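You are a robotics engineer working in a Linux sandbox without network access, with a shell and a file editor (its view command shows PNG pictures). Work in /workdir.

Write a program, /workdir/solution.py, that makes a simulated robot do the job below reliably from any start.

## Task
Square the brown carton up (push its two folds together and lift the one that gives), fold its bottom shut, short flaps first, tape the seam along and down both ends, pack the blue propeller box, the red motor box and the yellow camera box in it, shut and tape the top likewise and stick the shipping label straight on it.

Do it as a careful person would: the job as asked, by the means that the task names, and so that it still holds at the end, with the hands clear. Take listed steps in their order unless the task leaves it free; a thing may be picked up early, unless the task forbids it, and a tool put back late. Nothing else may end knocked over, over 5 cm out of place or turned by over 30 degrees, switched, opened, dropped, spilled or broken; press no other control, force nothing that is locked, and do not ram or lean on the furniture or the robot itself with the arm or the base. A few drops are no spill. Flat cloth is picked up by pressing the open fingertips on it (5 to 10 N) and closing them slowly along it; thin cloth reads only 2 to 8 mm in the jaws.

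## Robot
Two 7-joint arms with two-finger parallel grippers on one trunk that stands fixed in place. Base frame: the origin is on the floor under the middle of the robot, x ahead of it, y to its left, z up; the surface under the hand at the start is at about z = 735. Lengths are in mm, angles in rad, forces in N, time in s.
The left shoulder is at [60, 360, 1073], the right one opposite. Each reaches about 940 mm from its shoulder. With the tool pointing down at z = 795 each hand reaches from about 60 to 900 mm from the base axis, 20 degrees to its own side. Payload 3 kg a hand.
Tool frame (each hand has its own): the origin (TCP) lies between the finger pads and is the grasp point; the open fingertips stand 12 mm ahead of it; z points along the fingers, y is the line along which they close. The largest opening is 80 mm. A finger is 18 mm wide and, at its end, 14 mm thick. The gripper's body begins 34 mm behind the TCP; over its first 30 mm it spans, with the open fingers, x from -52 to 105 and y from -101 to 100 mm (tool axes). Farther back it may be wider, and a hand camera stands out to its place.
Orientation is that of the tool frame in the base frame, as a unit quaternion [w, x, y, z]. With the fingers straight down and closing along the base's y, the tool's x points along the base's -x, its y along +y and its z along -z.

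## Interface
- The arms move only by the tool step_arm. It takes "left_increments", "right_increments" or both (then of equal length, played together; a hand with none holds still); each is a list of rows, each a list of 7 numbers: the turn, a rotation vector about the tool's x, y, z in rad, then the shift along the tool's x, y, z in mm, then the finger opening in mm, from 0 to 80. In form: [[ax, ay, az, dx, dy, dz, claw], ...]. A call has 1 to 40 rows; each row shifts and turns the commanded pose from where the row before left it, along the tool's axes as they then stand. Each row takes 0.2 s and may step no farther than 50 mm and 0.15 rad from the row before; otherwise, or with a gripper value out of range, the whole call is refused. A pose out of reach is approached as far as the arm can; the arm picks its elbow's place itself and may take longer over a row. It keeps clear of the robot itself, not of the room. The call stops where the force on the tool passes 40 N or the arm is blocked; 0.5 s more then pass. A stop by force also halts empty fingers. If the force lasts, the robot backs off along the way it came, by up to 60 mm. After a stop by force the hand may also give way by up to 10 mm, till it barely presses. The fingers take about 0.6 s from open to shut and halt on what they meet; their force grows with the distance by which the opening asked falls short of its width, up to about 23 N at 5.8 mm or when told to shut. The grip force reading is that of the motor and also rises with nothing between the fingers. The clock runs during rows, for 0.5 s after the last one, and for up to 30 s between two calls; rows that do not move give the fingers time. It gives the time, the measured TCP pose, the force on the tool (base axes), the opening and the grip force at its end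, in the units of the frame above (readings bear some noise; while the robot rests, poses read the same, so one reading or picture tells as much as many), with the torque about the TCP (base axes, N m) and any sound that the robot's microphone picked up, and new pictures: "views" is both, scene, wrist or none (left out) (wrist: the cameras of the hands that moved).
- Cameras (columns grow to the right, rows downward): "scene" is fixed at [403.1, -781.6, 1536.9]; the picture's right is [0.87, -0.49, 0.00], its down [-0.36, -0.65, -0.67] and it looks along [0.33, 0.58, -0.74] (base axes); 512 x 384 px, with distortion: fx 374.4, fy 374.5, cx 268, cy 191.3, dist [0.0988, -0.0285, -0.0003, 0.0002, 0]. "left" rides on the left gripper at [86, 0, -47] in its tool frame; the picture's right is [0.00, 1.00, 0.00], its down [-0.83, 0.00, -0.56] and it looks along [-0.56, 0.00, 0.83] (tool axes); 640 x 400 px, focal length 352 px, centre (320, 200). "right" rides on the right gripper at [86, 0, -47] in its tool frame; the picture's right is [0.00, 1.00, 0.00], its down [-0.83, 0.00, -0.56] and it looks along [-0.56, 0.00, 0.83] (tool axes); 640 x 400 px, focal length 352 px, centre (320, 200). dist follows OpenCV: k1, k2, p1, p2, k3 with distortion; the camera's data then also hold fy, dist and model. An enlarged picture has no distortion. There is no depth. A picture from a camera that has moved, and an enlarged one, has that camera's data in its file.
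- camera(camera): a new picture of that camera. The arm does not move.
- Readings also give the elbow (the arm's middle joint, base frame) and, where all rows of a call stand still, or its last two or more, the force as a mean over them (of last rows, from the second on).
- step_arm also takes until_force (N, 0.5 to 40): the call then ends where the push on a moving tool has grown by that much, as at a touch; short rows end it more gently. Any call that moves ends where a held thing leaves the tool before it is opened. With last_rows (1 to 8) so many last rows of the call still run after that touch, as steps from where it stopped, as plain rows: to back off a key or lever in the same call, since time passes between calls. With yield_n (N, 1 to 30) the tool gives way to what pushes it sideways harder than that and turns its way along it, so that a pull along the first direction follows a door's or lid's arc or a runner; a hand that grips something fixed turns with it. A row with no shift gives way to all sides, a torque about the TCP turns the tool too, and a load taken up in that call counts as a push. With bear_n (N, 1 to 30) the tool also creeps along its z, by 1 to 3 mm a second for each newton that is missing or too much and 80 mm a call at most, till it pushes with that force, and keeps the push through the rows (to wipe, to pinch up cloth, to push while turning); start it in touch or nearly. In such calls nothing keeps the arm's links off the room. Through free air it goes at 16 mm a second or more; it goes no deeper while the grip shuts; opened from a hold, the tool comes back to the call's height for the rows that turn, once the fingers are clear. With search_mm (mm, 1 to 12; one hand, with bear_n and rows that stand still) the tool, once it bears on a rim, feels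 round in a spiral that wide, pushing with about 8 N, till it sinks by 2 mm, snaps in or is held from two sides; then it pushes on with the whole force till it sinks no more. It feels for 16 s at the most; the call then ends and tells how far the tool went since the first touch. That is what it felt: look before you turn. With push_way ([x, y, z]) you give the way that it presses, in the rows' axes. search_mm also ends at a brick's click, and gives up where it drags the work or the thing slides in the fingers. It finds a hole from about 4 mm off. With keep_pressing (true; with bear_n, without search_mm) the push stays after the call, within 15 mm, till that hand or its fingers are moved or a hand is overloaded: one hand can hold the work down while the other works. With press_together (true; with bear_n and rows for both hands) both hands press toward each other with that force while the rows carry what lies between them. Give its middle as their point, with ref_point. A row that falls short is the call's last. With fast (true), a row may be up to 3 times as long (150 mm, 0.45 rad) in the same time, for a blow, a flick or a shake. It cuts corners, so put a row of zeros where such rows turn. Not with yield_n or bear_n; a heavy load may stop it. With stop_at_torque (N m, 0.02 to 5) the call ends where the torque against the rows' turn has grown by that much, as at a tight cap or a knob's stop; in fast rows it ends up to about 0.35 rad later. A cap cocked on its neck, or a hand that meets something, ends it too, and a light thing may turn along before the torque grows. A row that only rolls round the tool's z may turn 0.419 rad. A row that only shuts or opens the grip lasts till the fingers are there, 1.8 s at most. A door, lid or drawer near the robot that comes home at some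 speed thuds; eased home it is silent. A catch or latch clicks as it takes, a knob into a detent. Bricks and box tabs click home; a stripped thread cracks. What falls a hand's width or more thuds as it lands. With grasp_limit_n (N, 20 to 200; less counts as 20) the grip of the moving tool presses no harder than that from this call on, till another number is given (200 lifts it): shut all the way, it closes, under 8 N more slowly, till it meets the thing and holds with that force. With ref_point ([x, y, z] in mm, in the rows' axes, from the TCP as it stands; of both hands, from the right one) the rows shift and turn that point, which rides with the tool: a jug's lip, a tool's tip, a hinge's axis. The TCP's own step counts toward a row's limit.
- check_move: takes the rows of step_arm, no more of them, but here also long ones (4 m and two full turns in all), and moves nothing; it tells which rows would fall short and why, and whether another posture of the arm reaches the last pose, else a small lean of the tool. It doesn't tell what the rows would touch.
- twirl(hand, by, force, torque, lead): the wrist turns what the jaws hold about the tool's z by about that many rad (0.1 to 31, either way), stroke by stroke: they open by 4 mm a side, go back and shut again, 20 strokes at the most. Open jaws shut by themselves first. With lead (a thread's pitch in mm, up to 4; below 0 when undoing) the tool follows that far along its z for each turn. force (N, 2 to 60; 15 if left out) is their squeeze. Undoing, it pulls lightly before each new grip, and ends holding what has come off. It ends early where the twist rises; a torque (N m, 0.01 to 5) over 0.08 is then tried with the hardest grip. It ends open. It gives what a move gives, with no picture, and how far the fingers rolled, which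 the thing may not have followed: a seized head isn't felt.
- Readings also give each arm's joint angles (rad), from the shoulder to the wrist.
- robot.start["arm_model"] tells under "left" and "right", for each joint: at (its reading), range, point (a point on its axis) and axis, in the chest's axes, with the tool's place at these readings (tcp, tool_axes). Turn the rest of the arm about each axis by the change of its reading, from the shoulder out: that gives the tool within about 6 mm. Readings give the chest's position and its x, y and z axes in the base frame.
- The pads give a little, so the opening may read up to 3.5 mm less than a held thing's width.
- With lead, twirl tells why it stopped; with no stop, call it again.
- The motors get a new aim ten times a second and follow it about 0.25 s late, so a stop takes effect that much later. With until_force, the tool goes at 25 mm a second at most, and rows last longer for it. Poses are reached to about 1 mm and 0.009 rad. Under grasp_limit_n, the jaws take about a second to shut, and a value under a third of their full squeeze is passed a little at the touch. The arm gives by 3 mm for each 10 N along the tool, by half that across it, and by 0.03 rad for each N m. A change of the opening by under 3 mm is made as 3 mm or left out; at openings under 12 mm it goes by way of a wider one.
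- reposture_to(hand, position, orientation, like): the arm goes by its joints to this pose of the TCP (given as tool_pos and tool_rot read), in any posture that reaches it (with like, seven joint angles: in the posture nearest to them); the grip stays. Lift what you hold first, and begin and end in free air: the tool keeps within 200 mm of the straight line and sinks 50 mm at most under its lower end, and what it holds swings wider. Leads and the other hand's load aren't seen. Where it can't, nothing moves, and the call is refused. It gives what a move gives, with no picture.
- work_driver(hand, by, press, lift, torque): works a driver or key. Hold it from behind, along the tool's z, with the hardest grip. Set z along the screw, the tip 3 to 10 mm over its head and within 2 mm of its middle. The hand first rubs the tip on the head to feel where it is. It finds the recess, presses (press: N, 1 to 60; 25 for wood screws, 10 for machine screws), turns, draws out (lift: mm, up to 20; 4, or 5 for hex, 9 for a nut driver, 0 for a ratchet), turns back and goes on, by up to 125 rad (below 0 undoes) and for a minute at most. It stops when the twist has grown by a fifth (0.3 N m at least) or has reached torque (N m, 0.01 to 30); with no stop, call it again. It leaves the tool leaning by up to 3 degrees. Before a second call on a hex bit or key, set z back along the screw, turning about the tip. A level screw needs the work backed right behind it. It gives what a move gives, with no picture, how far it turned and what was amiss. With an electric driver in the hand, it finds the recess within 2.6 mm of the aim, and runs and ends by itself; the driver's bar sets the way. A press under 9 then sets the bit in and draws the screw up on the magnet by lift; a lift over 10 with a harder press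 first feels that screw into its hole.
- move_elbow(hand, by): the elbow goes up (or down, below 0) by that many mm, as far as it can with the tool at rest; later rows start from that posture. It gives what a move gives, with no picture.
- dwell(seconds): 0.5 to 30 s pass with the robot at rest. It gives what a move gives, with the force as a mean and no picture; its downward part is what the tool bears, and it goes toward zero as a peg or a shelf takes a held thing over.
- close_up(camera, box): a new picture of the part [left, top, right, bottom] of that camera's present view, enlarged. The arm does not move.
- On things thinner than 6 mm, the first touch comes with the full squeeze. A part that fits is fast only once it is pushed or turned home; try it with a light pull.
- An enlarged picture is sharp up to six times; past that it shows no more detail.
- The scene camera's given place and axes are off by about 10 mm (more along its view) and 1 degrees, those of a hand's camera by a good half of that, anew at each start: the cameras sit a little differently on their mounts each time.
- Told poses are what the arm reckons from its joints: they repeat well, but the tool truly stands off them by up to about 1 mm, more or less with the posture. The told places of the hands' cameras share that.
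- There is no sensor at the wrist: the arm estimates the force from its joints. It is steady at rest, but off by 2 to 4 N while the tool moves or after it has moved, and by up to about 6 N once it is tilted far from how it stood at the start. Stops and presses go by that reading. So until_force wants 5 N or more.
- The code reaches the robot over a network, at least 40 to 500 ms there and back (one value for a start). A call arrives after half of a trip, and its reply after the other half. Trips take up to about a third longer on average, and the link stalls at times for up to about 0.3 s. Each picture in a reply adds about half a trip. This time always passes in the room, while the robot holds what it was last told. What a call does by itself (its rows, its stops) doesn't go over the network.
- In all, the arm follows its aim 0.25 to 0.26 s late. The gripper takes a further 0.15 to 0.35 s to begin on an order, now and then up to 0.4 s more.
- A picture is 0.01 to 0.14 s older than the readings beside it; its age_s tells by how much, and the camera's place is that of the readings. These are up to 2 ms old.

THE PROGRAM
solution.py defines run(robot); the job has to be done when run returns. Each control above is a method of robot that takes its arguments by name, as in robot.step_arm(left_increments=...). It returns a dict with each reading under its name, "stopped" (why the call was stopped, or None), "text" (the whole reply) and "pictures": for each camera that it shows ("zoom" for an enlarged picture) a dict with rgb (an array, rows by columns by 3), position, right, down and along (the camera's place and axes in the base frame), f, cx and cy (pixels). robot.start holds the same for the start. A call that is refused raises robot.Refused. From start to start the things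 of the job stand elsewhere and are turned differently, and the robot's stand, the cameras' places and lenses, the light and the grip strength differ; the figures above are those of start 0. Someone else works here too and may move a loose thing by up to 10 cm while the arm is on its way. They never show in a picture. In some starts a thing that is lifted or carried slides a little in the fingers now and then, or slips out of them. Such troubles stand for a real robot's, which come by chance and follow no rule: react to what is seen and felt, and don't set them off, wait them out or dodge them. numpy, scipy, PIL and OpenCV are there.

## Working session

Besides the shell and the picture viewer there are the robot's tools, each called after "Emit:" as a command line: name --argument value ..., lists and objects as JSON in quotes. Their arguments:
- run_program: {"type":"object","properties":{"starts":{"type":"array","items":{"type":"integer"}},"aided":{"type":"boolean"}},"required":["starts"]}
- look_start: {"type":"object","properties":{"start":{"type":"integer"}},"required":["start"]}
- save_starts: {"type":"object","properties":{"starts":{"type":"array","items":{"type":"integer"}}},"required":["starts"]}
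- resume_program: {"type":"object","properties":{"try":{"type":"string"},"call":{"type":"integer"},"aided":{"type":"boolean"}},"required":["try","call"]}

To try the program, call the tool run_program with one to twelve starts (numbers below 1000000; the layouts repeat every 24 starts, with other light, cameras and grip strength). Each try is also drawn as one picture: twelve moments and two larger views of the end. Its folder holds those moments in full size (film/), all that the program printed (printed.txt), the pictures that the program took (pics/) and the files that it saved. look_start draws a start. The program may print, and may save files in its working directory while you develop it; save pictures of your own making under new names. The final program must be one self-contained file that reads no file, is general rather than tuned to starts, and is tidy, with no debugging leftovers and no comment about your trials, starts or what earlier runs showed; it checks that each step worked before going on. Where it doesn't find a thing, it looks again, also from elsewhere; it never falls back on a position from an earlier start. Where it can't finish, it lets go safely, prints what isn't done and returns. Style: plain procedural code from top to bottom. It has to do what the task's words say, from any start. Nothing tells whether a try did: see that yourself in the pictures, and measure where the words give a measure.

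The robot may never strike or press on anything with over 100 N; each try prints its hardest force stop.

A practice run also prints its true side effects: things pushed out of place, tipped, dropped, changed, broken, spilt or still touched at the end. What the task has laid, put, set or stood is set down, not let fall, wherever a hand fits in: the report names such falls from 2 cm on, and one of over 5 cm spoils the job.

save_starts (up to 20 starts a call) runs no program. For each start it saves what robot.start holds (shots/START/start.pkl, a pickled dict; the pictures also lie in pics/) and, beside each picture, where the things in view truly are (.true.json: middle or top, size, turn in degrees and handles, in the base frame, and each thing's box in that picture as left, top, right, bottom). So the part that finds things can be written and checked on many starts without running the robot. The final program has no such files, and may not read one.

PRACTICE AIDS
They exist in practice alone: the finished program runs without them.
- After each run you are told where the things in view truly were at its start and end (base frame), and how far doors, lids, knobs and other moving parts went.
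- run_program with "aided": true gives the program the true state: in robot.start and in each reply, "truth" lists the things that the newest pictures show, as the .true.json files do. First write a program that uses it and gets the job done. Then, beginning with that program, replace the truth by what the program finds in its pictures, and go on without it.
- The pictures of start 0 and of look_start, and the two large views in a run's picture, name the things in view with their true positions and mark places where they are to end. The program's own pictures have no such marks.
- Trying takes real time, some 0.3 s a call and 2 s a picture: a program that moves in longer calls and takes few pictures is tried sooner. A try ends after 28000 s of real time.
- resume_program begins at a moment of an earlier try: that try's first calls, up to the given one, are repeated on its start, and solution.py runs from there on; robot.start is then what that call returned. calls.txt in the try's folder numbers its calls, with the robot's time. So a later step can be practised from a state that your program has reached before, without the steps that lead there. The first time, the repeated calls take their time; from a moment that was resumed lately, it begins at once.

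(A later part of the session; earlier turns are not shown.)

```bash
cd /workdir; cat src/1core.py src/2see.py
```

```text
"""Erect a carton, pack three boxes in it, tape it shut and label it.

Lengths are in mm and angles in degrees. A pose is (position, rotation matrix), and a waypoint
is a pose with an optional finger opening. A place on the table is (x, y, yaw).
"""
from contextlib import suppress
from types import SimpleNamespace

import cv2
import numpy as np
from scipy.optimize import least_squares
from scipy.spatial.transform import Rotation

X, Y, Z = np.eye(3)
HANDS = ('left', 'right')
SHOULDER = {'left': np.array([60., 360., 1073.]), 'right': np.array([60., -360., 1073.])}
TABLE = 735.
SAFE = 1090.            # a fingertip at this height clears everything on the table

S = SimpleNamespace()   # the robot, its last readings and what is known of the scene


class Trouble(Exception):
    """A step did not work."""


class OutOfReach(Trouble):
    """An arm could not follow its path."""


class Blocked(Trouble):
    """A move ran into something."""


class Slipped(Trouble):
    """What a hand held has left it."""


# ---------------------------------------------------------------- geometry

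def vec(*values):
    return np.array(values, float)


def unit(v):
    return np.asarray(v, float) / np.linalg.norm(v)


def sin(angle):
    return np.sin(np.radians(angle))


def cos(angle):
    return np.cos(np.radians(angle))


def wrap(angle, period=360):
    return (angle + period / 2) % period - period / 2


def bearing(v):
    return np.degrees(np.arctan2(v[1], v[0]))


def rot(axis, angle):
    return Rotation.from_rotvec(unit(axis) * np.radians(angle)).as_matrix()


def frame(z, x):
    """The tool's orientation with its fingers along z and its camera side toward x."""
    z = unit(z)
    x = unit(x - z * (x @ z))
    return np.column_stack([x, np.cross(z, x), z])


DOWN = frame(-Z, -X)


def pointing(azimuth, pitch, roll=0):
    """The hand points toward the azimuth and down by the pitch; unrolled, its camera is on top."""
    return rot(Z, azimuth) @ rot(Y, pitch) @ rot(X, roll) @ frame(X, Z)


def axes(place, z=TABLE):
    """The origin, forward axis and left axis of a place."""
    return vec(place[0], place[1], z), rot(Z, place[2]) @ X, rot(Z, place[2]) @ Y


def shifted(waypoint, by):
    return (waypoint[0] + by, *waypoint[1:])


def back_off(waypoint, distance):
    return shifted(waypoint, -waypoint[1][:, 2] * distance)


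def touching(point, normal, R):
    """The waypoint at which the shut fingertips just touch a surface, their middle over this point."""
    return point + normal * (np.abs(normal @ R) @ vec(9, 14, 0)) - R[:, 2] * 12, R, 0


# ---------------------------------------------------------------- motion

def pose(hand):
    w, x, y, z = S.now[hand + '_tool_rot']
    return vec(*S.now[hand + '_tool_pos']), Rotation.from_quat([x, y, z, w]).as_matrix()


def force(hand):
    return vec(*S.now[hand + '_contact_force'])


def width(hand):
    return S.now[hand + '_grip_width']


def move(step=45, turn=8, **options):
    """Take the hands named in the options through their waypoints, side by side."""
    paths = {hand: options.pop(hand) for hand in HANDS if hand in options}
    rows = {hand: [] for hand in paths}
    for i in range(max(map(len, paths.values()))):
        goals = {hand: path[min(i, len(path) - 1)] for hand, path in paths.items()}
        turns = {hand: Rotation.from_matrix(S.aim[hand][1].T @ goals[hand][1]).as_rotvec() for hand in paths}
        count = int(np.ceil(max(max(np.linalg.norm(goals[hand][0] - S.aim[hand][0]) / step,
                                    np.degrees(np.linalg.norm(turns[hand])) / turn, 1) for hand in paths)))
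        for hand, goal in goals.items():
            p, R = S.aim[hand]
            if len(goal) > 2:
                S.claw[hand] = goal[2]
            for k in range(count):
                now = R @ Rotation.from_rotvec(turns[hand] * k / count).as_matrix()
                row = [*turns[hand] / count, *now.T @ (goal[0] - p) / count, S.claw[hand]]
                rows[hand].append([float(v) for v in row])
            S.aim[hand] = goal[:2]
    for i in range(0, max(map(len, rows.values())), 40):
        S.now = S.robot.step_arm(**{hand + '_increments': r[i:i + 40] for hand, r in rows.items()}, **options)
        if S.now['stopped'] or 'short' in S.now['text']:
            for hand in paths:
                S.aim[hand] = pose(hand)
            if 'left the tool' in S.now['text']:
                raise Slipped('a thing slipped out of the fingers')
            if 'until_force' in options and S.now['stopped']:
                return True
            if S.now['stopped']:
                raise Blocked('a hand ran into something')
            raise OutOfReach('a pose is out of reach')
    return False


def go(hand, *waypoints, **options):
    return move(**{hand: waypoints}, **options)


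def grip(hand, opening, **options):
    """Set the fingers, give them time, and tell how wide they stand."""
    go(hand, *[(*S.aim[hand], opening)] * 3, **options)
    return width(hand)


def lean_and_spin(R):
    """Split an orientation into a lean from straight down and a spin about the vertical."""
    axis = np.cross(-Z, R[:, 2])
    lean = axis / max(np.linalg.norm(axis), 1e-9) * np.arccos(np.clip(-R[2, 2], -1, 1))
    return lean, bearing(Rotation.from_rotvec(-lean).as_matrix() @ R @ DOWN.T @ X)


def swing(hand, start, goal):
    """Waypoints from one pose to another that turn the wrist the way its last joint allows."""
    side = 1 if hand == 'left' else -1
    ends = []
    for p, R in (start[:2], goal[:2]):
        lean, spin = lean_and_spin(R)
        middle = bearing(p - 207 * R[:, 2] - SHOULDER[hand]) - 45 * side
        ends.append(vec(*p, *lean, middle + wrap(spin - middle)))
    change = ends[1] - ends[0]
    count = int(max(abs(change[6]) / 24, np.linalg.norm(change[3:6]) / .4)) + 1
    steps = [ends[0] + change * k / count for k in range(1, count + 1)]
    return [(s[:3], Rotation.from_rotvec(s[3:6]).as_matrix() @ rot(Z, s[6]) @ DOWN, *goal[2:]) for s in steps]


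def stretch(hand, p, R):
    """How far an arm is stretched in a pose, up to the wrist, which stands 88 mm off the tool's axis."""
    x, y, z = (p - SHOULDER[hand]) @ R
    return np.hypot(z - 207, np.hypot(x, y) - 88)


def raised(hand, waypoint, height):
    """The waypoint lifted to a height, and drawn toward the shoulder if it would be out of reach there."""
    p, R = waypoint[:2]
    if p[2] >= height:
        return waypoint
    inward = unit((SHOULDER[hand] - p) * (1, 1, 0))
    back = next((d for d in range(0, 150, 5) if stretch(hand, vec(*p[:2], height) + inward * d, R) < 710), 0)
    return vec(*p[:2], height) + inward * back, *waypoint[1:]


def route(hand, goal, over):
    """Waypoints up to the height 'over', across and down to the goal."""
    up = raised(hand, S.aim[hand], over)
    return [up, *swing(hand, up, raised(hand, goal, over)), goal]


# Joint angles near which the left arm has room for each way of holding the hand, and the right arm leaves room for it.
POSTURES = {'down': [.4, .4, 0, 1.9, 0, 1, .6], 'level': [.9, .8, 0, 2.1, -2.3, 1.4, -.2],
            'edgewise': [.1, .1, .1, 2.3, -1.8, .4, .4], 'across': [.6, .7, -.1, 1.7, 1.4, .9, 1],
            'across, rolled': [.9, .5, -.3, 1.9, 1.9, .7, -2.1], 'right elbow out': [0, .8, .45, 1.1, -.45, 1.35, -.7]}
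REST = {'left': (vec(420, 300, SAFE), DOWN, 80), 'right': (vec(520, -520, SAFE), DOWN, 80)}


def reposture(goal, like, hand='left'):
    """Rise to the goal's height and take an arm there by its joints; if there is no way, try poses near by."""
    p, R = S.aim[hand]
    start = vec(*p[:2], max(p[2], goal[0][2]))
    x, y, z, w = Rotation.from_matrix(goal[1]).as_quat()
    for share, aside in ((0, (0, 0, 0)), (0, (35, 0, 25)), (.5, (35, 0, 25)), (1, (0, 0, 60)), (1, (70, 0, 90))):
        with suppress(OutOfReach, S.robot.Refused):
            go(hand, (start + (goal[0] + aside - start) * share, R, *goal[2:]))
            S.now = S.robot.reposture_to(hand=hand, position=[float(v) for v in goal[0] + aside],
                                         orientation=[float(v) for v in (w, x, y, z)], like=[float(v) for v in like])
            S.aim[hand] = pose(hand)
            if S.now['stopped']:
                raise Blocked('a hand ran into something')
            return go(hand, goal) if any(aside) else None
    go(hand, *swing(hand, S.aim[hand], goal))


def unwound(hand):
    """The joint angles that undo a shoulder which has turned the long way round, or None if it has not."""
    q = S.now[hand + '_joint angles']
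    if q[1] < 0 and abs(q[0]) > 1.7:
        return [q[0] - np.pi * np.sign(q[0]), -q[1], q[2] - np.pi * np.sign(q[2]), *q[3:]]


def arrive(hand, goal, over):
    """Finish a hand's journey, if it has not come to its goal or has come there with its shoulder wound up."""
    like = unwound(hand)
    if like:
        go(hand, *route(hand, REST[hand][:2], over))
        reposture((vec(*goal[0][:2], max(goal[0][2], over) + 45), *goal[1:]), like, hand)
    p, R = pose(hand)
    turned = np.degrees(Rotation.from_matrix(R.T @ goal[1]).magnitude())
    if np.linalg.norm(p - goal[0]) > 1.6 or turned > 2:
        S.aim[hand] = p, R
        go(hand, *route(hand, goal, over) if np.linalg.norm((p - goal[0])[:2]) > 10 or turned > 6 else [goal])


def travel(over=SAFE, **goals):
    """Bring hands through free air to their goals: together, or in turn if they hinder each other."""
    routes = {hand: route(hand, goal, over) for hand, goal in goals.items()}
    longest = max(map(len, routes.values()))
    with suppress(OutOfReach):
        move(**{hand: r[:-1] + r[-2:-1] * (longest - len(r)) + r[-1:] for hand, r in routes.items()})
    try:
        for hand in goals:
            arrive(hand, goals[hand], over)
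    except OutOfReach:
        if len(goals) == 1:
            raise
        for hand in reversed(goals):
            arrive(hand, goals[hand], over)


def rest(*hands):
    travel(**{hand: REST[hand] for hand in hands})


def begin(robot):
    S.robot, S.now = robot, robot.start
    S.gun_home, S.erect, S.carrying = None, False, False
    S.aim = {hand: pose(hand) for hand in HANDS}
    S.claw = {hand: 80 for hand in HANDS}
    S.mount = {hand: np.zeros(6) for hand in HANDS}


# ---------------------------------------------------------------- pictures

def photograph(hand):
    picture = S.robot.camera(camera=hand)['pictures'][hand]
    return dict(picture, hand=hand, opening=width(hand))


def camera(picture, mount=None):
    """The place and axes of the camera, corrected for how it sits on its mount."""
    mount = S.mount[picture['hand']] if mount is None else mount
    R = np.column_stack([picture['right'], picture['down'], picture['along']])
    return picture['position'] + R @ mount[:3], R @ Rotation.from_rotvec(np.radians(mount[3:])).as_matrix()


def project(picture, points):
    """Pixel columns and rows of points in the base frame."""
    p, R = camera(picture)
    q = (points - p) @ R
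    return q[..., :2] / np.maximum(q[..., 2:], 1e-3) * picture['f'] + vec(picture['cx'] - .5, picture['cy'] - .5)


def on_plane(picture, pixels, z, mount=None):
    """The points at height z that these pixels show."""
    p, R = camera(picture, mount)
    flat = (pixels - vec(picture['cx'] - .5, picture['cy'] - .5)) / picture['f']
    rays = np.concatenate([flat, np.ones_like(flat[..., :1])], -1) @ R.T
    return p + rays * ((z - p[2]) / rays[..., 2:])


def sample(image, pixels):
    """Values of an image between its pixels."""
    flat = pixels.reshape(-1, 2).astype(np.float32)
    padded = np.concatenate([flat, np.zeros((-len(flat) % 1000, 2), np.float32)]).reshape(-1, 1000, 2)
    values = cv2.remap(image, padded, None, cv2.INTER_LINEAR, borderMode=cv2.BORDER_REPLICATE)
    return values.reshape(-1, *image.shape[2:])[:len(flat)].reshape(*pixels.shape[:-1], *image.shape[2:])


def in_view(picture, pixels):
    """Which pixels lie in the picture and are not covered by the camera's own fingers."""
    u, v = pixels[..., 0], pixels[..., 1]
    rows, columns = picture['rgb'].shape[:2]
    aside = np.abs(u - picture['cx']) - 3.6 * picture['opening'] / 2
    finger = (v > 280) & (aside > -25) & (aside < 90 + (v - 280))
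    return (u > 2) & (v > 2) & (u < columns - 3) & (v < rows - 3) & ~finger


def grid(xs, ys, z):
    return np.stack(np.broadcast_arrays(xs[:, None], ys[None, :], z), -1)


def fingertip_marks(pictures):
    """The row of each open fingertip's top edge and the column of its inner side; it is dark in every view."""
    light = np.log(np.max([cv2.GaussianBlur(p['rgb'].astype(np.float32).max(2), (0, 0), .8) for p in pictures], 0) + 20)
    marks, middle = [], light.shape[1] // 2
    for side in (-1, 1):
        half = light[240:, middle:] if side > 0 else light[240:, middle - 1::-1]
        dark = (half < .6 * np.percentile(half, 1) + .4 * np.median(half[:, :80])).astype(np.uint8)
        _, patches, stats, _ = cv2.connectedComponentsWithStats(cv2.morphologyEx(dark, cv2.MORPH_OPEN, np.ones((9, 9))))
        pad = patches == 1 + np.argmax(stats[1:, cv2.CC_STAT_AREA])
        top = np.argmax(pad.sum(1) > 15)
        inner = np.argmax(pad[top:top + 45].sum(0) > 5)
        fall = np.maximum(-np.diff(half[top - 4:top + 5, inner + 16:inner + 36].mean(1)), 1e-6) ** 2
        marks += [240 + top + np.average(np.arange(-3., 5), weights=fall), middle - .5 + side * inner]
    return vec(*marks)


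# Those marks in the camera's axes.
FINGERTIPS = np.array([(-46, 32.5, 92), (-40, 38, 99.2), (46, 32.5, 92), (40, 38, 99.2)])


def table_matches(pictures):
    """For pairs of pictures, the pixels at which both show the same spots of the table's grain.

    With each spot goes a matrix that weighs an error by how well the grain pins it down in that direction.
    """
    size, half, search = 1.25, 14, 14
    floor = grid(np.arange(S.edge, S.edge + 430, size), np.arange(-880, S.end, size), TABLE)
    local = (floor - axes(S.carton)[0]) @ rot(Z, S.carton[2]) + Y * 85
    bare = (np.abs(local[..., 0]) > 150) | (np.abs(local[..., 1]) > 215)
    maps = []
    for picture in pictures:
        pixels = project(picture, floor)
        grey = np.log(sample(cv2.GaussianBlur(picture['rgb'].astype(np.float32).mean(2), (0, 0), .7), pixels) + 20)
        shown = in_view(picture, pixels).astype(np.uint8)
        seen = cv2.erode(shown * bare, np.ones((2 * half + 1,) * 2), borderValue=0)
        inside = cv2.erode(shown, np.ones((2 * (half + search) + 1,) * 2), borderValue=0)
        maps.append((cv2.GaussianBlur(grey, (0, 0), .8) - cv2.GaussianBlur(grey, (0, 0), 4), seen, inside))
    pairs = []
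    for i, j in zip(*np.triu_indices(len(pictures), 1)):
        (a, seen, _), (b, _, inside) = maps[i], maps[j]
        corners = cv2.goodFeaturesToTrack(np.clip(a, -.03, .03), 250, .002, 12, mask=seen & inside, blockSize=15)
        spots, weights = [], []
        for c, r in [] if corners is None else corners[:, 0].astype(int):
            reach = half + search
            match = cv2.matchTemplate(b[r - reach:r + reach + 1, c - reach:c + reach + 1],
                                      a[r - half:r + half + 1, c - half:c + half + 1], cv2.TM_CCOEFF_NORMED)
            m, n = np.unravel_index(match.argmax(), match.shape)
            if match.max() > .6 and 0 < min(m, n) and max(m, n) < 2 * search:
                top = match[m - 1:m + 2, n - 1:n + 2].astype(float)
                skew = np.diff(np.diff(top[::2, ::2], axis=0))[0, 0] / 4
                curve = -np.array([[np.diff(top[:, 1], 2)[0], skew], [skew, np.diff(top[1], 2)[0]]])
                sharpness, ways = np.linalg.eigh(curve)
                if sharpness[0] > 0:
                    peak = np.linalg.solve(curve, vec(top[2, 1] - top[0, 1], top[1, 2] - top[1, 0]) / 2)
                    spots.append([floor[r, c], floor[r, c] + size * vec(*vec(m, n) - search + peak, 0)])
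                    weights.append(np.sqrt(sharpness / sharpness[1])[:, None] * ways.T)
        if spots:
            ends = [(pictures[k], project(pictures[k], np.array(spots)[:, end])) for end, k in enumerate((i, j))]
            pairs.append((ends, np.array(weights)))
    return pairs


def calibrate(views):
    """Find how the cameras sit on their mounts, from their own fingertips and from the table's grain."""
    pairs = table_matches(views['left'] + views['right'])
    marks = {hand: fingertip_marks(views[hand]) for hand in HANDS}

    def misfit(mounts):
        mount = dict(zip(HANDS, mounts.reshape(2, 6)))
        gaps = []
        for ends, weights in pairs:
            first, second = (on_plane(p, pixels, TABLE, mount[p['hand']])[:, :2] for p, pixels in ends)
            gaps.append(np.einsum('nij,nj->ni', weights, first - second))
        for hand, m in mount.items():
            p, q = views[hand][0], (FINGERTIPS - m[:3]) @ Rotation.from_rotvec(np.radians(m[3:])).as_matrix()
            pixels = q[:, :2] / q[:, 2:] * p['f'] + vec(p['cx'] - .5, p['cy'] - .5)
            off = pixels[(0, 1, 2, 3), (1, 0, 1, 0)] - marks[hand]
            gaps += [np.outer([off[0] + off[2], 2 * off[1], 2 * off[3], 3 * (off[0] - off[2])], (.06, 0))]
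        return np.concatenate(gaps)

    mounts = np.zeros(12)
    for scale in (8, 5, 3, 2, 1.5, 1, 1, .7, .7):
        weights = 1 / (1 + np.sum(misfit(mounts) ** 2, 1, keepdims=True) / scale ** 2)
        weights[-8:] *= 40
        mounts = least_squares(lambda m: np.append(misfit(m) * weights, m * np.tile([.2] * 3 + [2] * 3, 2)),
                               mounts, max_nfev=3).x
    S.mount = dict(zip(HANDS, mounts.reshape(2, 6)))
```

```bash
cd /workdir; cat src/3find.py src/9run.py
```

```text
# ---------------------------------------------------------------- finding things

def shades(picture):
    return np.log(picture['rgb'].astype(np.float32) + 20)


def colour_mask(picture, colour):
    red, green, blue = cv2.split(cv2.GaussianBlur(shades(picture), (0, 0), 1))
    mask = {'blue': (blue - red > .2) & (blue - green > .08),
            'red': (red - green > .4) & (red - green > 2.2 * (green - blue)),
            'yellow': (green - blue > .5) & (green - blue > 2.6 * (red - green)),
            'white': (red - blue < .16) & (blue > np.percentile(red, 90) - .3)}[colour]
    return mask.astype(np.uint8)


def blobs(picture, mask, z):
    """Outlines of a mask's patches, largest first, with their middles and areas at height z."""
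    mask = cv2.morphologyEx(mask, cv2.MORPH_CLOSE, np.ones((5, 5)))
    found = []
    for contour in cv2.findContours(mask, cv2.RETR_EXTERNAL, cv2.CHAIN_APPROX_SIMPLE)[0]:
        hull = cv2.convexHull(contour)[:, 0]
        if cv2.contourArea(contour) > 60:
            points = on_plane(picture, hull.astype(float), z)[:, :2].astype(np.float32)
            found.append((hull, vec(*cv2.minAreaRect(points)[0]), cv2.contourArea(points)))
    return sorted(found, key=lambda blob: -blob[2])


def filled(picture, hulls):
    image = np.zeros(picture['rgb'].shape[:2], np.float32)
    for hull in hulls:
        cv2.fillConvexPoly(image, hull, 1)
    return image


def overlap(picture, patch, place, *parts):
    """How well a patch of the picture agrees with the outline of a model's parts at a place, from 0 to 1."""
    corners = [project(picture, placed(place[None], np.array([edge[0] for edge in part]))[0]) for part in parts]
    model = filled(picture, [cv2.convexHull(c.round().astype(np.int32)) for c in corners])
    seen = in_view(picture, np.dstack(np.indices(patch.shape)[::-1]))
    return (model * patch)[seen].sum() / (np.maximum(model, patch)[seen].sum() + 1)


def loop(points):
    return [(vec(*a), vec(*b)) for a, b in zip(points, [*points[1:], points[0]])]


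def rectangle(x0, x1, y0, y1, z):
    return loop([(x0, y0, z), (x1, y0, z), (x1, y1, z), (x0, y1, z)])


def cuboid(x0, x1, y0, y1, z0, z1):
    """The edges of a block; each names the outward normals of the faces that it bounds."""
    edges = rectangle(x0, x1, y0, y1, z1)
    normals = [-Y, X, Y, -X]
    for k, (a, b) in enumerate(rectangle(x0, x1, y0, y1, z0)):
        edges += [(a, b, normals[k]), (a, a + Z * (z1 - z0), normals[k], normals[k - 1])]
    return edges


def placed(places, points):
    """Points of a model at each of the places."""
    c, s = cos(places[:, 2:]), sin(places[:, 2:])
    x, y, z = points.T
    return np.stack(np.broadcast_arrays(places[:, :1] + c * x - s * y, places[:, 1:2] + s * x + c * y, z), -1)


def fit(picture, image, edges, guess, span, turn, contrast=.2, unseen=0):
    """The place near the guess where a model's edges best match an image's, and the share that match.

    An edge out of view is rated 'unseen', on a scale from 0 for no match to 1 for a perfect one.
    """
    starts = np.array([edge[0] for edge in edges])
    ends = np.array([edge[1] for edge in edges])
    lengths = np.linalg.norm(ends - starts, axis=1)
    counts = np.ceil(lengths * 110 / lengths.sum()).astype(int)
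    which = np.repeat(np.arange(len(edges)), counts)
    along = np.concatenate([(np.arange(n) + .5) / n for n in counts])[:, None]
    points = starts[which] * (1 - along) + ends[which] * along
    ahead = points + (ends - starts)[which] / lengths[which, None]
    faces = np.array([[*edge[2:], Z, Z][:2] if len(edge) != 3 else [edge[2]] * 2 for edge in edges])[which]
    eye = camera(picture)[0]
    pixel = np.linalg.norm(placed(vec(*guess)[None], points)[0].mean(0) - eye) / picture['f']
    radius = np.linalg.norm(points[:, :2], axis=1).max()

    def rate(places, slopes):
        world = placed(places, points)
        pixels = project(picture, world)
        run = project(picture, placed(places, ahead)) - pixels
        run /= np.linalg.norm(run, axis=-1, keepdims=True) + 1e-9
        gx, gy = (sample(slope, pixels).reshape(*pixels.shape[:2], -1) for slope in slopes)
        across = np.sqrt(np.mean((gy * run[..., :1] - gx * run[..., 1:]) ** 2, -1))
        lengthwise = np.sqrt(np.mean((gx * run[..., :1] + gy * run[..., 1:]) ** 2, -1))
        normals = [placed(places * Z, faces[:, k]) for k in (0, 1)]
        facing = np.maximum(*[((eye - world) * n).sum(-1) for n in normals]) > 0
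        match = across / (across + contrast) - .6 * lengthwise / (lengthwise + contrast)
        match = np.where(in_view(picture, pixels), match, unseen) * facing
        return match.sum(1) / facing.sum(1), (match > .25).sum(1) / facing.sum(1)

    def lattice(reach, step):
        return np.arange(-np.ceil(reach / step), np.ceil(reach / step) + 1) * step

    step = max(span / 14, 2 * pixel)
    offsets = np.meshgrid(lattice(span, step), lattice(span, step), lattice(turn, np.degrees(1.5 * step / radius)))
    best = (guess + np.stack(offsets, -1).reshape(-1, 3))[:, None]
    around = np.stack(np.meshgrid(*[[0, -1, 1]] * 3), -1).reshape(-1, 3) * vec(1, 1, np.degrees(1 / radius))
    while step > pixel / 8:
        blur = max(.6 * step / pixel, 1)
        smooth = cv2.GaussianBlur(image, (0, 0), blur)
        slopes = [cv2.Sobel(smooth, -1, *order) * blur * .31 for order in ((1, 0), (0, 1))]
        if best.shape[1] == 1:
            batches = np.array_split(best[:, 0], len(best) // 2000 + 1)
            scores = np.concatenate([rate(batch, slopes)[0] for batch in batches])
            best = best[np.argsort(-scores)[:40], 0]
        step /= 2
        for _ in range(2):
            tries = best[:, None] + around * step
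            scores = rate(tries.reshape(-1, 3), slopes)[0].reshape(len(best), -1)
            best = tries[np.arange(len(best)), scores.argmax(1)]
        best = best[np.argsort(-scores.max(1))[:max(len(best) // 2, 3)]]
    return best[0], rate(best[:1], slopes)[1][0]


def table_rim(picture, points):
    """How far the light falls across each of the rows of points, in the median."""
    pixels = project(picture, points)
    light = np.where(in_view(picture, pixels), sample(shades(picture)[..., 0], pixels), np.nan)
    return np.median(np.nan_to_num(light[:-8] - light[8:]), axis=1)


def find_table(from_above, from_front):
    """The x of the table's front edge and the y of its left end."""
    xs, ys = np.arange(from_above['position'][0], 350, -1.), np.arange(200, 600.)
    edge = xs[4 + table_rim(from_above, grid(xs, np.arange(-50, 280, 5.), TABLE)).argmax()]
    fall = table_rim(from_front, grid(np.arange(edge + 20, edge + 230, 5.), ys, TABLE).swapaxes(0, 1))
    return edge, ys[4 + np.argmax(fall > .7 * fall.max())]


BOXES = {'blue': (140, 40, 30), 'red': (85, 45, 35), 'yellow': (60, 45, 35)}


def find_box(picture, colour):
    """The place of a box on the table and its length, width and height as it lies."""
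    a, b, c = BOXES[colour]
    for hull, middle, area in blobs(picture, colour_mask(picture, colour), TABLE + c / 2):
        whole = in_view(picture, hull).all()
        on_table = middle[0] > S.edge - 20 and -330 < middle[1] < S.end + 10
        if on_table and .6 * b * (c if whole else a) < area < 4 * a * b:
            patch, results = filled(picture, [hull]), []
            image, span = np.dstack([shades(picture), patch]), 14 if whole else 14 + a / 4
            for size in ((a, b, c), (a, c, b), (b, c, a)):
                edges = cuboid(-size[0] / 2, size[0] / 2, -size[1] / 2, size[1] / 2, TABLE, TABLE + size[2])
                place = fit(picture, image, edges, vec(*middle, 0), span, 90, unseen=.3)[0]
                results.append((overlap(picture, patch, place, edges), place, size))
                if results[0][0] > .88:
                    break
            agreement, place, size = max(results, key=lambda result: result[0] + .06 * (result[2][2] == c))
            if agreement > .75:
                return place, size


HANDLE = cuboid(-152.5, -26, -27, -8, 749.5, 778.5)
HUB = loop([(34 + 36 * cos(a), 10.5 + 36 * sin(a), 790) for a in range(0, 360, 20)])


def find_gun(picture):
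    """The place of the tape gun, from its red handle and hub."""
    red = blobs(picture, colour_mask(picture, 'red'), 780)
    parts = [(hull, middle) for hull, middle, area in red if middle[1] < -170 and area > 1200][:2]
    if len(parts) == 2:
        lengths = [max(cv2.minAreaRect(on_plane(picture, p[0] * 1., 780)[:, :2].astype(np.float32))[1]) for p in parts]
        hub, handle = (parts[k][1] for k in np.argsort(lengths))
        yaw = bearing(hub - handle) - 12
        guess = vec(*hub - rot(Z, yaw)[:2, :2] @ vec(34, 10.5), yaw)
        place, share = fit(picture, filled(picture, [part[0] for part in parts]), HANDLE + HUB, guess, 20, 12)
        if share > .45:
            return place


def confirm_gun(picture):
    """Whether a picture from close by shows the tape gun where it was seen before."""
    parts = [blob[0] for blob in blobs(picture, colour_mask(picture, 'red'), 780) if blob[2] > 300]
    patch = filled(picture, parts)
    place = fit(picture, patch, HANDLE + HUB, S.gun, 10, 4, unseen=.3)[0]
    return overlap(picture, patch, place, HANDLE, HUB) > .7 and np.linalg.norm(place[:2] - S.gun[:2]) < 9


LABEL = rectangle(-57, 57, -38, 38, 810)


def find_label(picture):
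    """The place of the label on its feeder; its forward axis points from the free end to the feeder."""
    for hull, middle, area in blobs(picture, colour_mask(picture, 'white'), 810):
        if S.edge + 80 < middle[0] < S.edge + 520 and -250 < middle[1] < S.end and 4000 < area < 13000:
            place, share = fit(picture, shades(picture), LABEL, vec(*middle, 0), 25, 60, contrast=.4)
            if share > .6:
                return place


# The flat carton, about the middle of its lower long wall: bottom flaps toward -x, left fold at +y.
FLAT = (loop([(-133, 117, 742.5), (133, 117, 742.5), (133, -48, 748.5), (137, -48, 749), (137, -287, 749),
              (-137, -287, 749), (-137, -48, 749), (-133, -48, 748.5)])
        + [(vec(s * 51, -48, 747), vec(s * 133, -48, 747)) for s in (-1, 1)])
# The squared carton on its side, in the same axes.
ROOF = rectangle(-136, 136, -120, 120, 911)
BOTTOM, TOP = 924, 840      # the height of the shut face when the bottom is up and when the top is up


def racked(edges, top):
    """The short flaps lock the carton 2.3 degrees short of square; turning it over mirrors the slant."""
    slant = .04 if top == BOTTOM else -.04
    return [(*(end + X * end[1] * slant for end in edge[:2]), *edge[2:]) for edge in edges]


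def shut_edges(top):
    walls = cuboid(-123, 123, -88, 88, TABLE, top - 4)[4:]
    return racked(rectangle(-120, 120, -87.5, 87.5, top) + walls + [(vec(-118, 0, top), vec(118, 0, top))], top)


def standing_edges(top, spread, short_flaps_up=False):
    """The carton on end with its upper long flaps open, spread outward by an angle."""
    hinge, out, up = top - 1, 86.5 + 86 * sin(spread), top - 1 + 86 * cos(spread)
    edges = cuboid(-123, 123, -88, 88, TABLE, hinge - 2)[4:]
    for s in (-1, 1):
        edges += loop([(-118, s * 86.5, hinge), (-118, s * out, up), (118, s * out, up), (118, s * 86.5, hinge)])[:3]
        if short_flaps_up:
            edges += loop([(s * 121.5, y, top + z) for y, z in ((-83, -1), (-83, 81), (83, 81), (83, -1))])[:3]
        else:
            edges += [(vec(s * 122, -85, hinge - 2), vec(s * 122, 85, hinge - 2))]
    return racked(edges, top)


SPREAD = 49     # how far the long top flaps lean outward during packing
OPEN = standing_edges(TOP, SPREAD, True)


def find_carton(picture, edges, guess, span=40, turn=12, least=.45):
    place, share = fit(picture, shades(picture), edges, guess, span, turn)
    if share > least:
        return place


def find_rack(picture, roof):
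    """How many mm the lying carton's roof stands to the left of its floor, from the slant of its mouth."""
    middle, ahead, left = axes(roof, 910)
    light, racks = shades(picture).mean(2), np.arange(-40, 40, .5)
    down, across = np.linspace(.08, .92, 60)[:, None, None], np.arange(113, 131, .5)[:, None]

    def sharpness(rack, side):
        points = middle - ahead * 133 + left * side * across - (Z * 173 + left * rack) * down
        return np.sum(np.diff(sample(light, project(picture, points)).mean(0)) ** 2)

    return racks[np.argmax([sharpness(rack, -1) * sharpness(rack, 1) for rack in racks])]


def viewpoint(target, distance, spin=0, lean=0):
    """The pose from which a hand's camera sees the target a little above the middle of its picture."""
    R = rot(Z, spin) @ rot(Y, -lean) @ DOWN
    return target - R @ (vec(86, 0, -47) + distance * vec(-.49, 0, .87)), R, 80


def around(target, distance, spins=(0, -35, 35), lean=0):
    """Viewpoints on a target from several sides, and then from higher up."""
    return [viewpoint(target, distance * far, spin, lean) for far in (1, 1.3) for spin in spins]


def seek(hand, what, finder, views, here=False):
    """Look for a thing from one viewpoint after another, if so asked beginning where the hand is."""
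    for view in [None] * here + views:
        if view is not None:
            try:
                travel(over=min(SAFE, max(view[0][2], S.clear)), **{hand: view})
            except OutOfReach:
                pass
        found = finder(photograph(hand))
        if found is not None:
            return found
    raise Trouble(what + ' was not found')


# ---------------------------------------------------------------- the job

def square_carton():
    for attempt in range(3):
        drag_carton()
        if square_up(harder=attempt):
            step_onto_roof()
            return true_up()
    raise Trouble('the folds of the flat carton could not be caught')


def fold_bottom():
    crease_bottom_short_flaps()
    stand_bottom_up()
    fold_long_flaps(BOTTOM, 0)


def tape_bottom():
    tape(BOTTOM)


def open_top():
    turn_over()
    look_at_carton(TOP, standing_edges(TOP, 0, True))
    slide(S.upright, 0)
    look_at_carton(TOP, standing_edges(TOP, 0, True))
    spread_long_flaps()


def fold_top():
    rest('left')
    look_at_carton(TOP, OPEN)
    for attempt in range(2):
        crease_top_short_flaps()
        travel(over=960, left=REST['left'])
        if short_flaps_are_down(TOP, SPREAD):
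            slide(S.standing, SPREAD)
            return fold_long_flaps(TOP, SPREAD)
    raise Trouble('the short flaps did not stay down')


def tape_top():
    tape(TOP)


def hands_clear():
    rest(*HANDS)


STEPS = {
    'finding the things': survey,
    'clearing room for the work': clear_the_table,
    'squaring the carton up': square_carton,
    'folding the bottom shut': fold_bottom,
    'taping the bottom': tape_bottom,
    'turning the carton over': open_top,
    'packing the boxes': pack_boxes,
    'folding the top shut': fold_top,
    'taping the top': tape_top,
    'sticking the label on': stick_label,
    'taking the hands away': hands_clear,
}


def let_go_safely():
    """Lower what the hands hold until it rests, open them and draw them away."""
    S.aim = {hand: pose(hand) for hand in HANDS}
    loaded = [hand for hand in HANDS if S.claw[hand] == 0 and width(hand) > 1]
    if S.carrying:
        loaded = HANDS
    with suppress(Trouble, S.robot.Refused):
        if loaded == ['right'] and width('right') > 15:     # the tape gun
            free_right_hand()
        elif loaded:
            drop = min(S.aim[hand][0][2] for hand in loaded) - TABLE - 25
            move(**{hand: [shifted(S.aim[hand], -Z * drop)] for hand in loaded}, step=8, until_force=8)
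    with suppress(Trouble, S.robot.Refused):
        move(**{hand: [(*S.aim[hand], min(width(hand) + 20, 80))] * 3 for hand in HANDS})
        move(**{hand: [back_off(S.aim[hand], 70)] for hand in HANDS}, step=15)
    with suppress(Trouble, S.robot.Refused):
        hands_clear()


def run(robot):
    begin(robot)
    for k, step in enumerate(STEPS.values()):
        try:
            step()
        except (Trouble, robot.Refused) as trouble:
            let_go_safely()
            print(f'Stopped, because {trouble}. Not done: ' + ', '.join(list(STEPS)[k:]) + '.')
            return
    print('The carton is packed, taped and labelled.')
```

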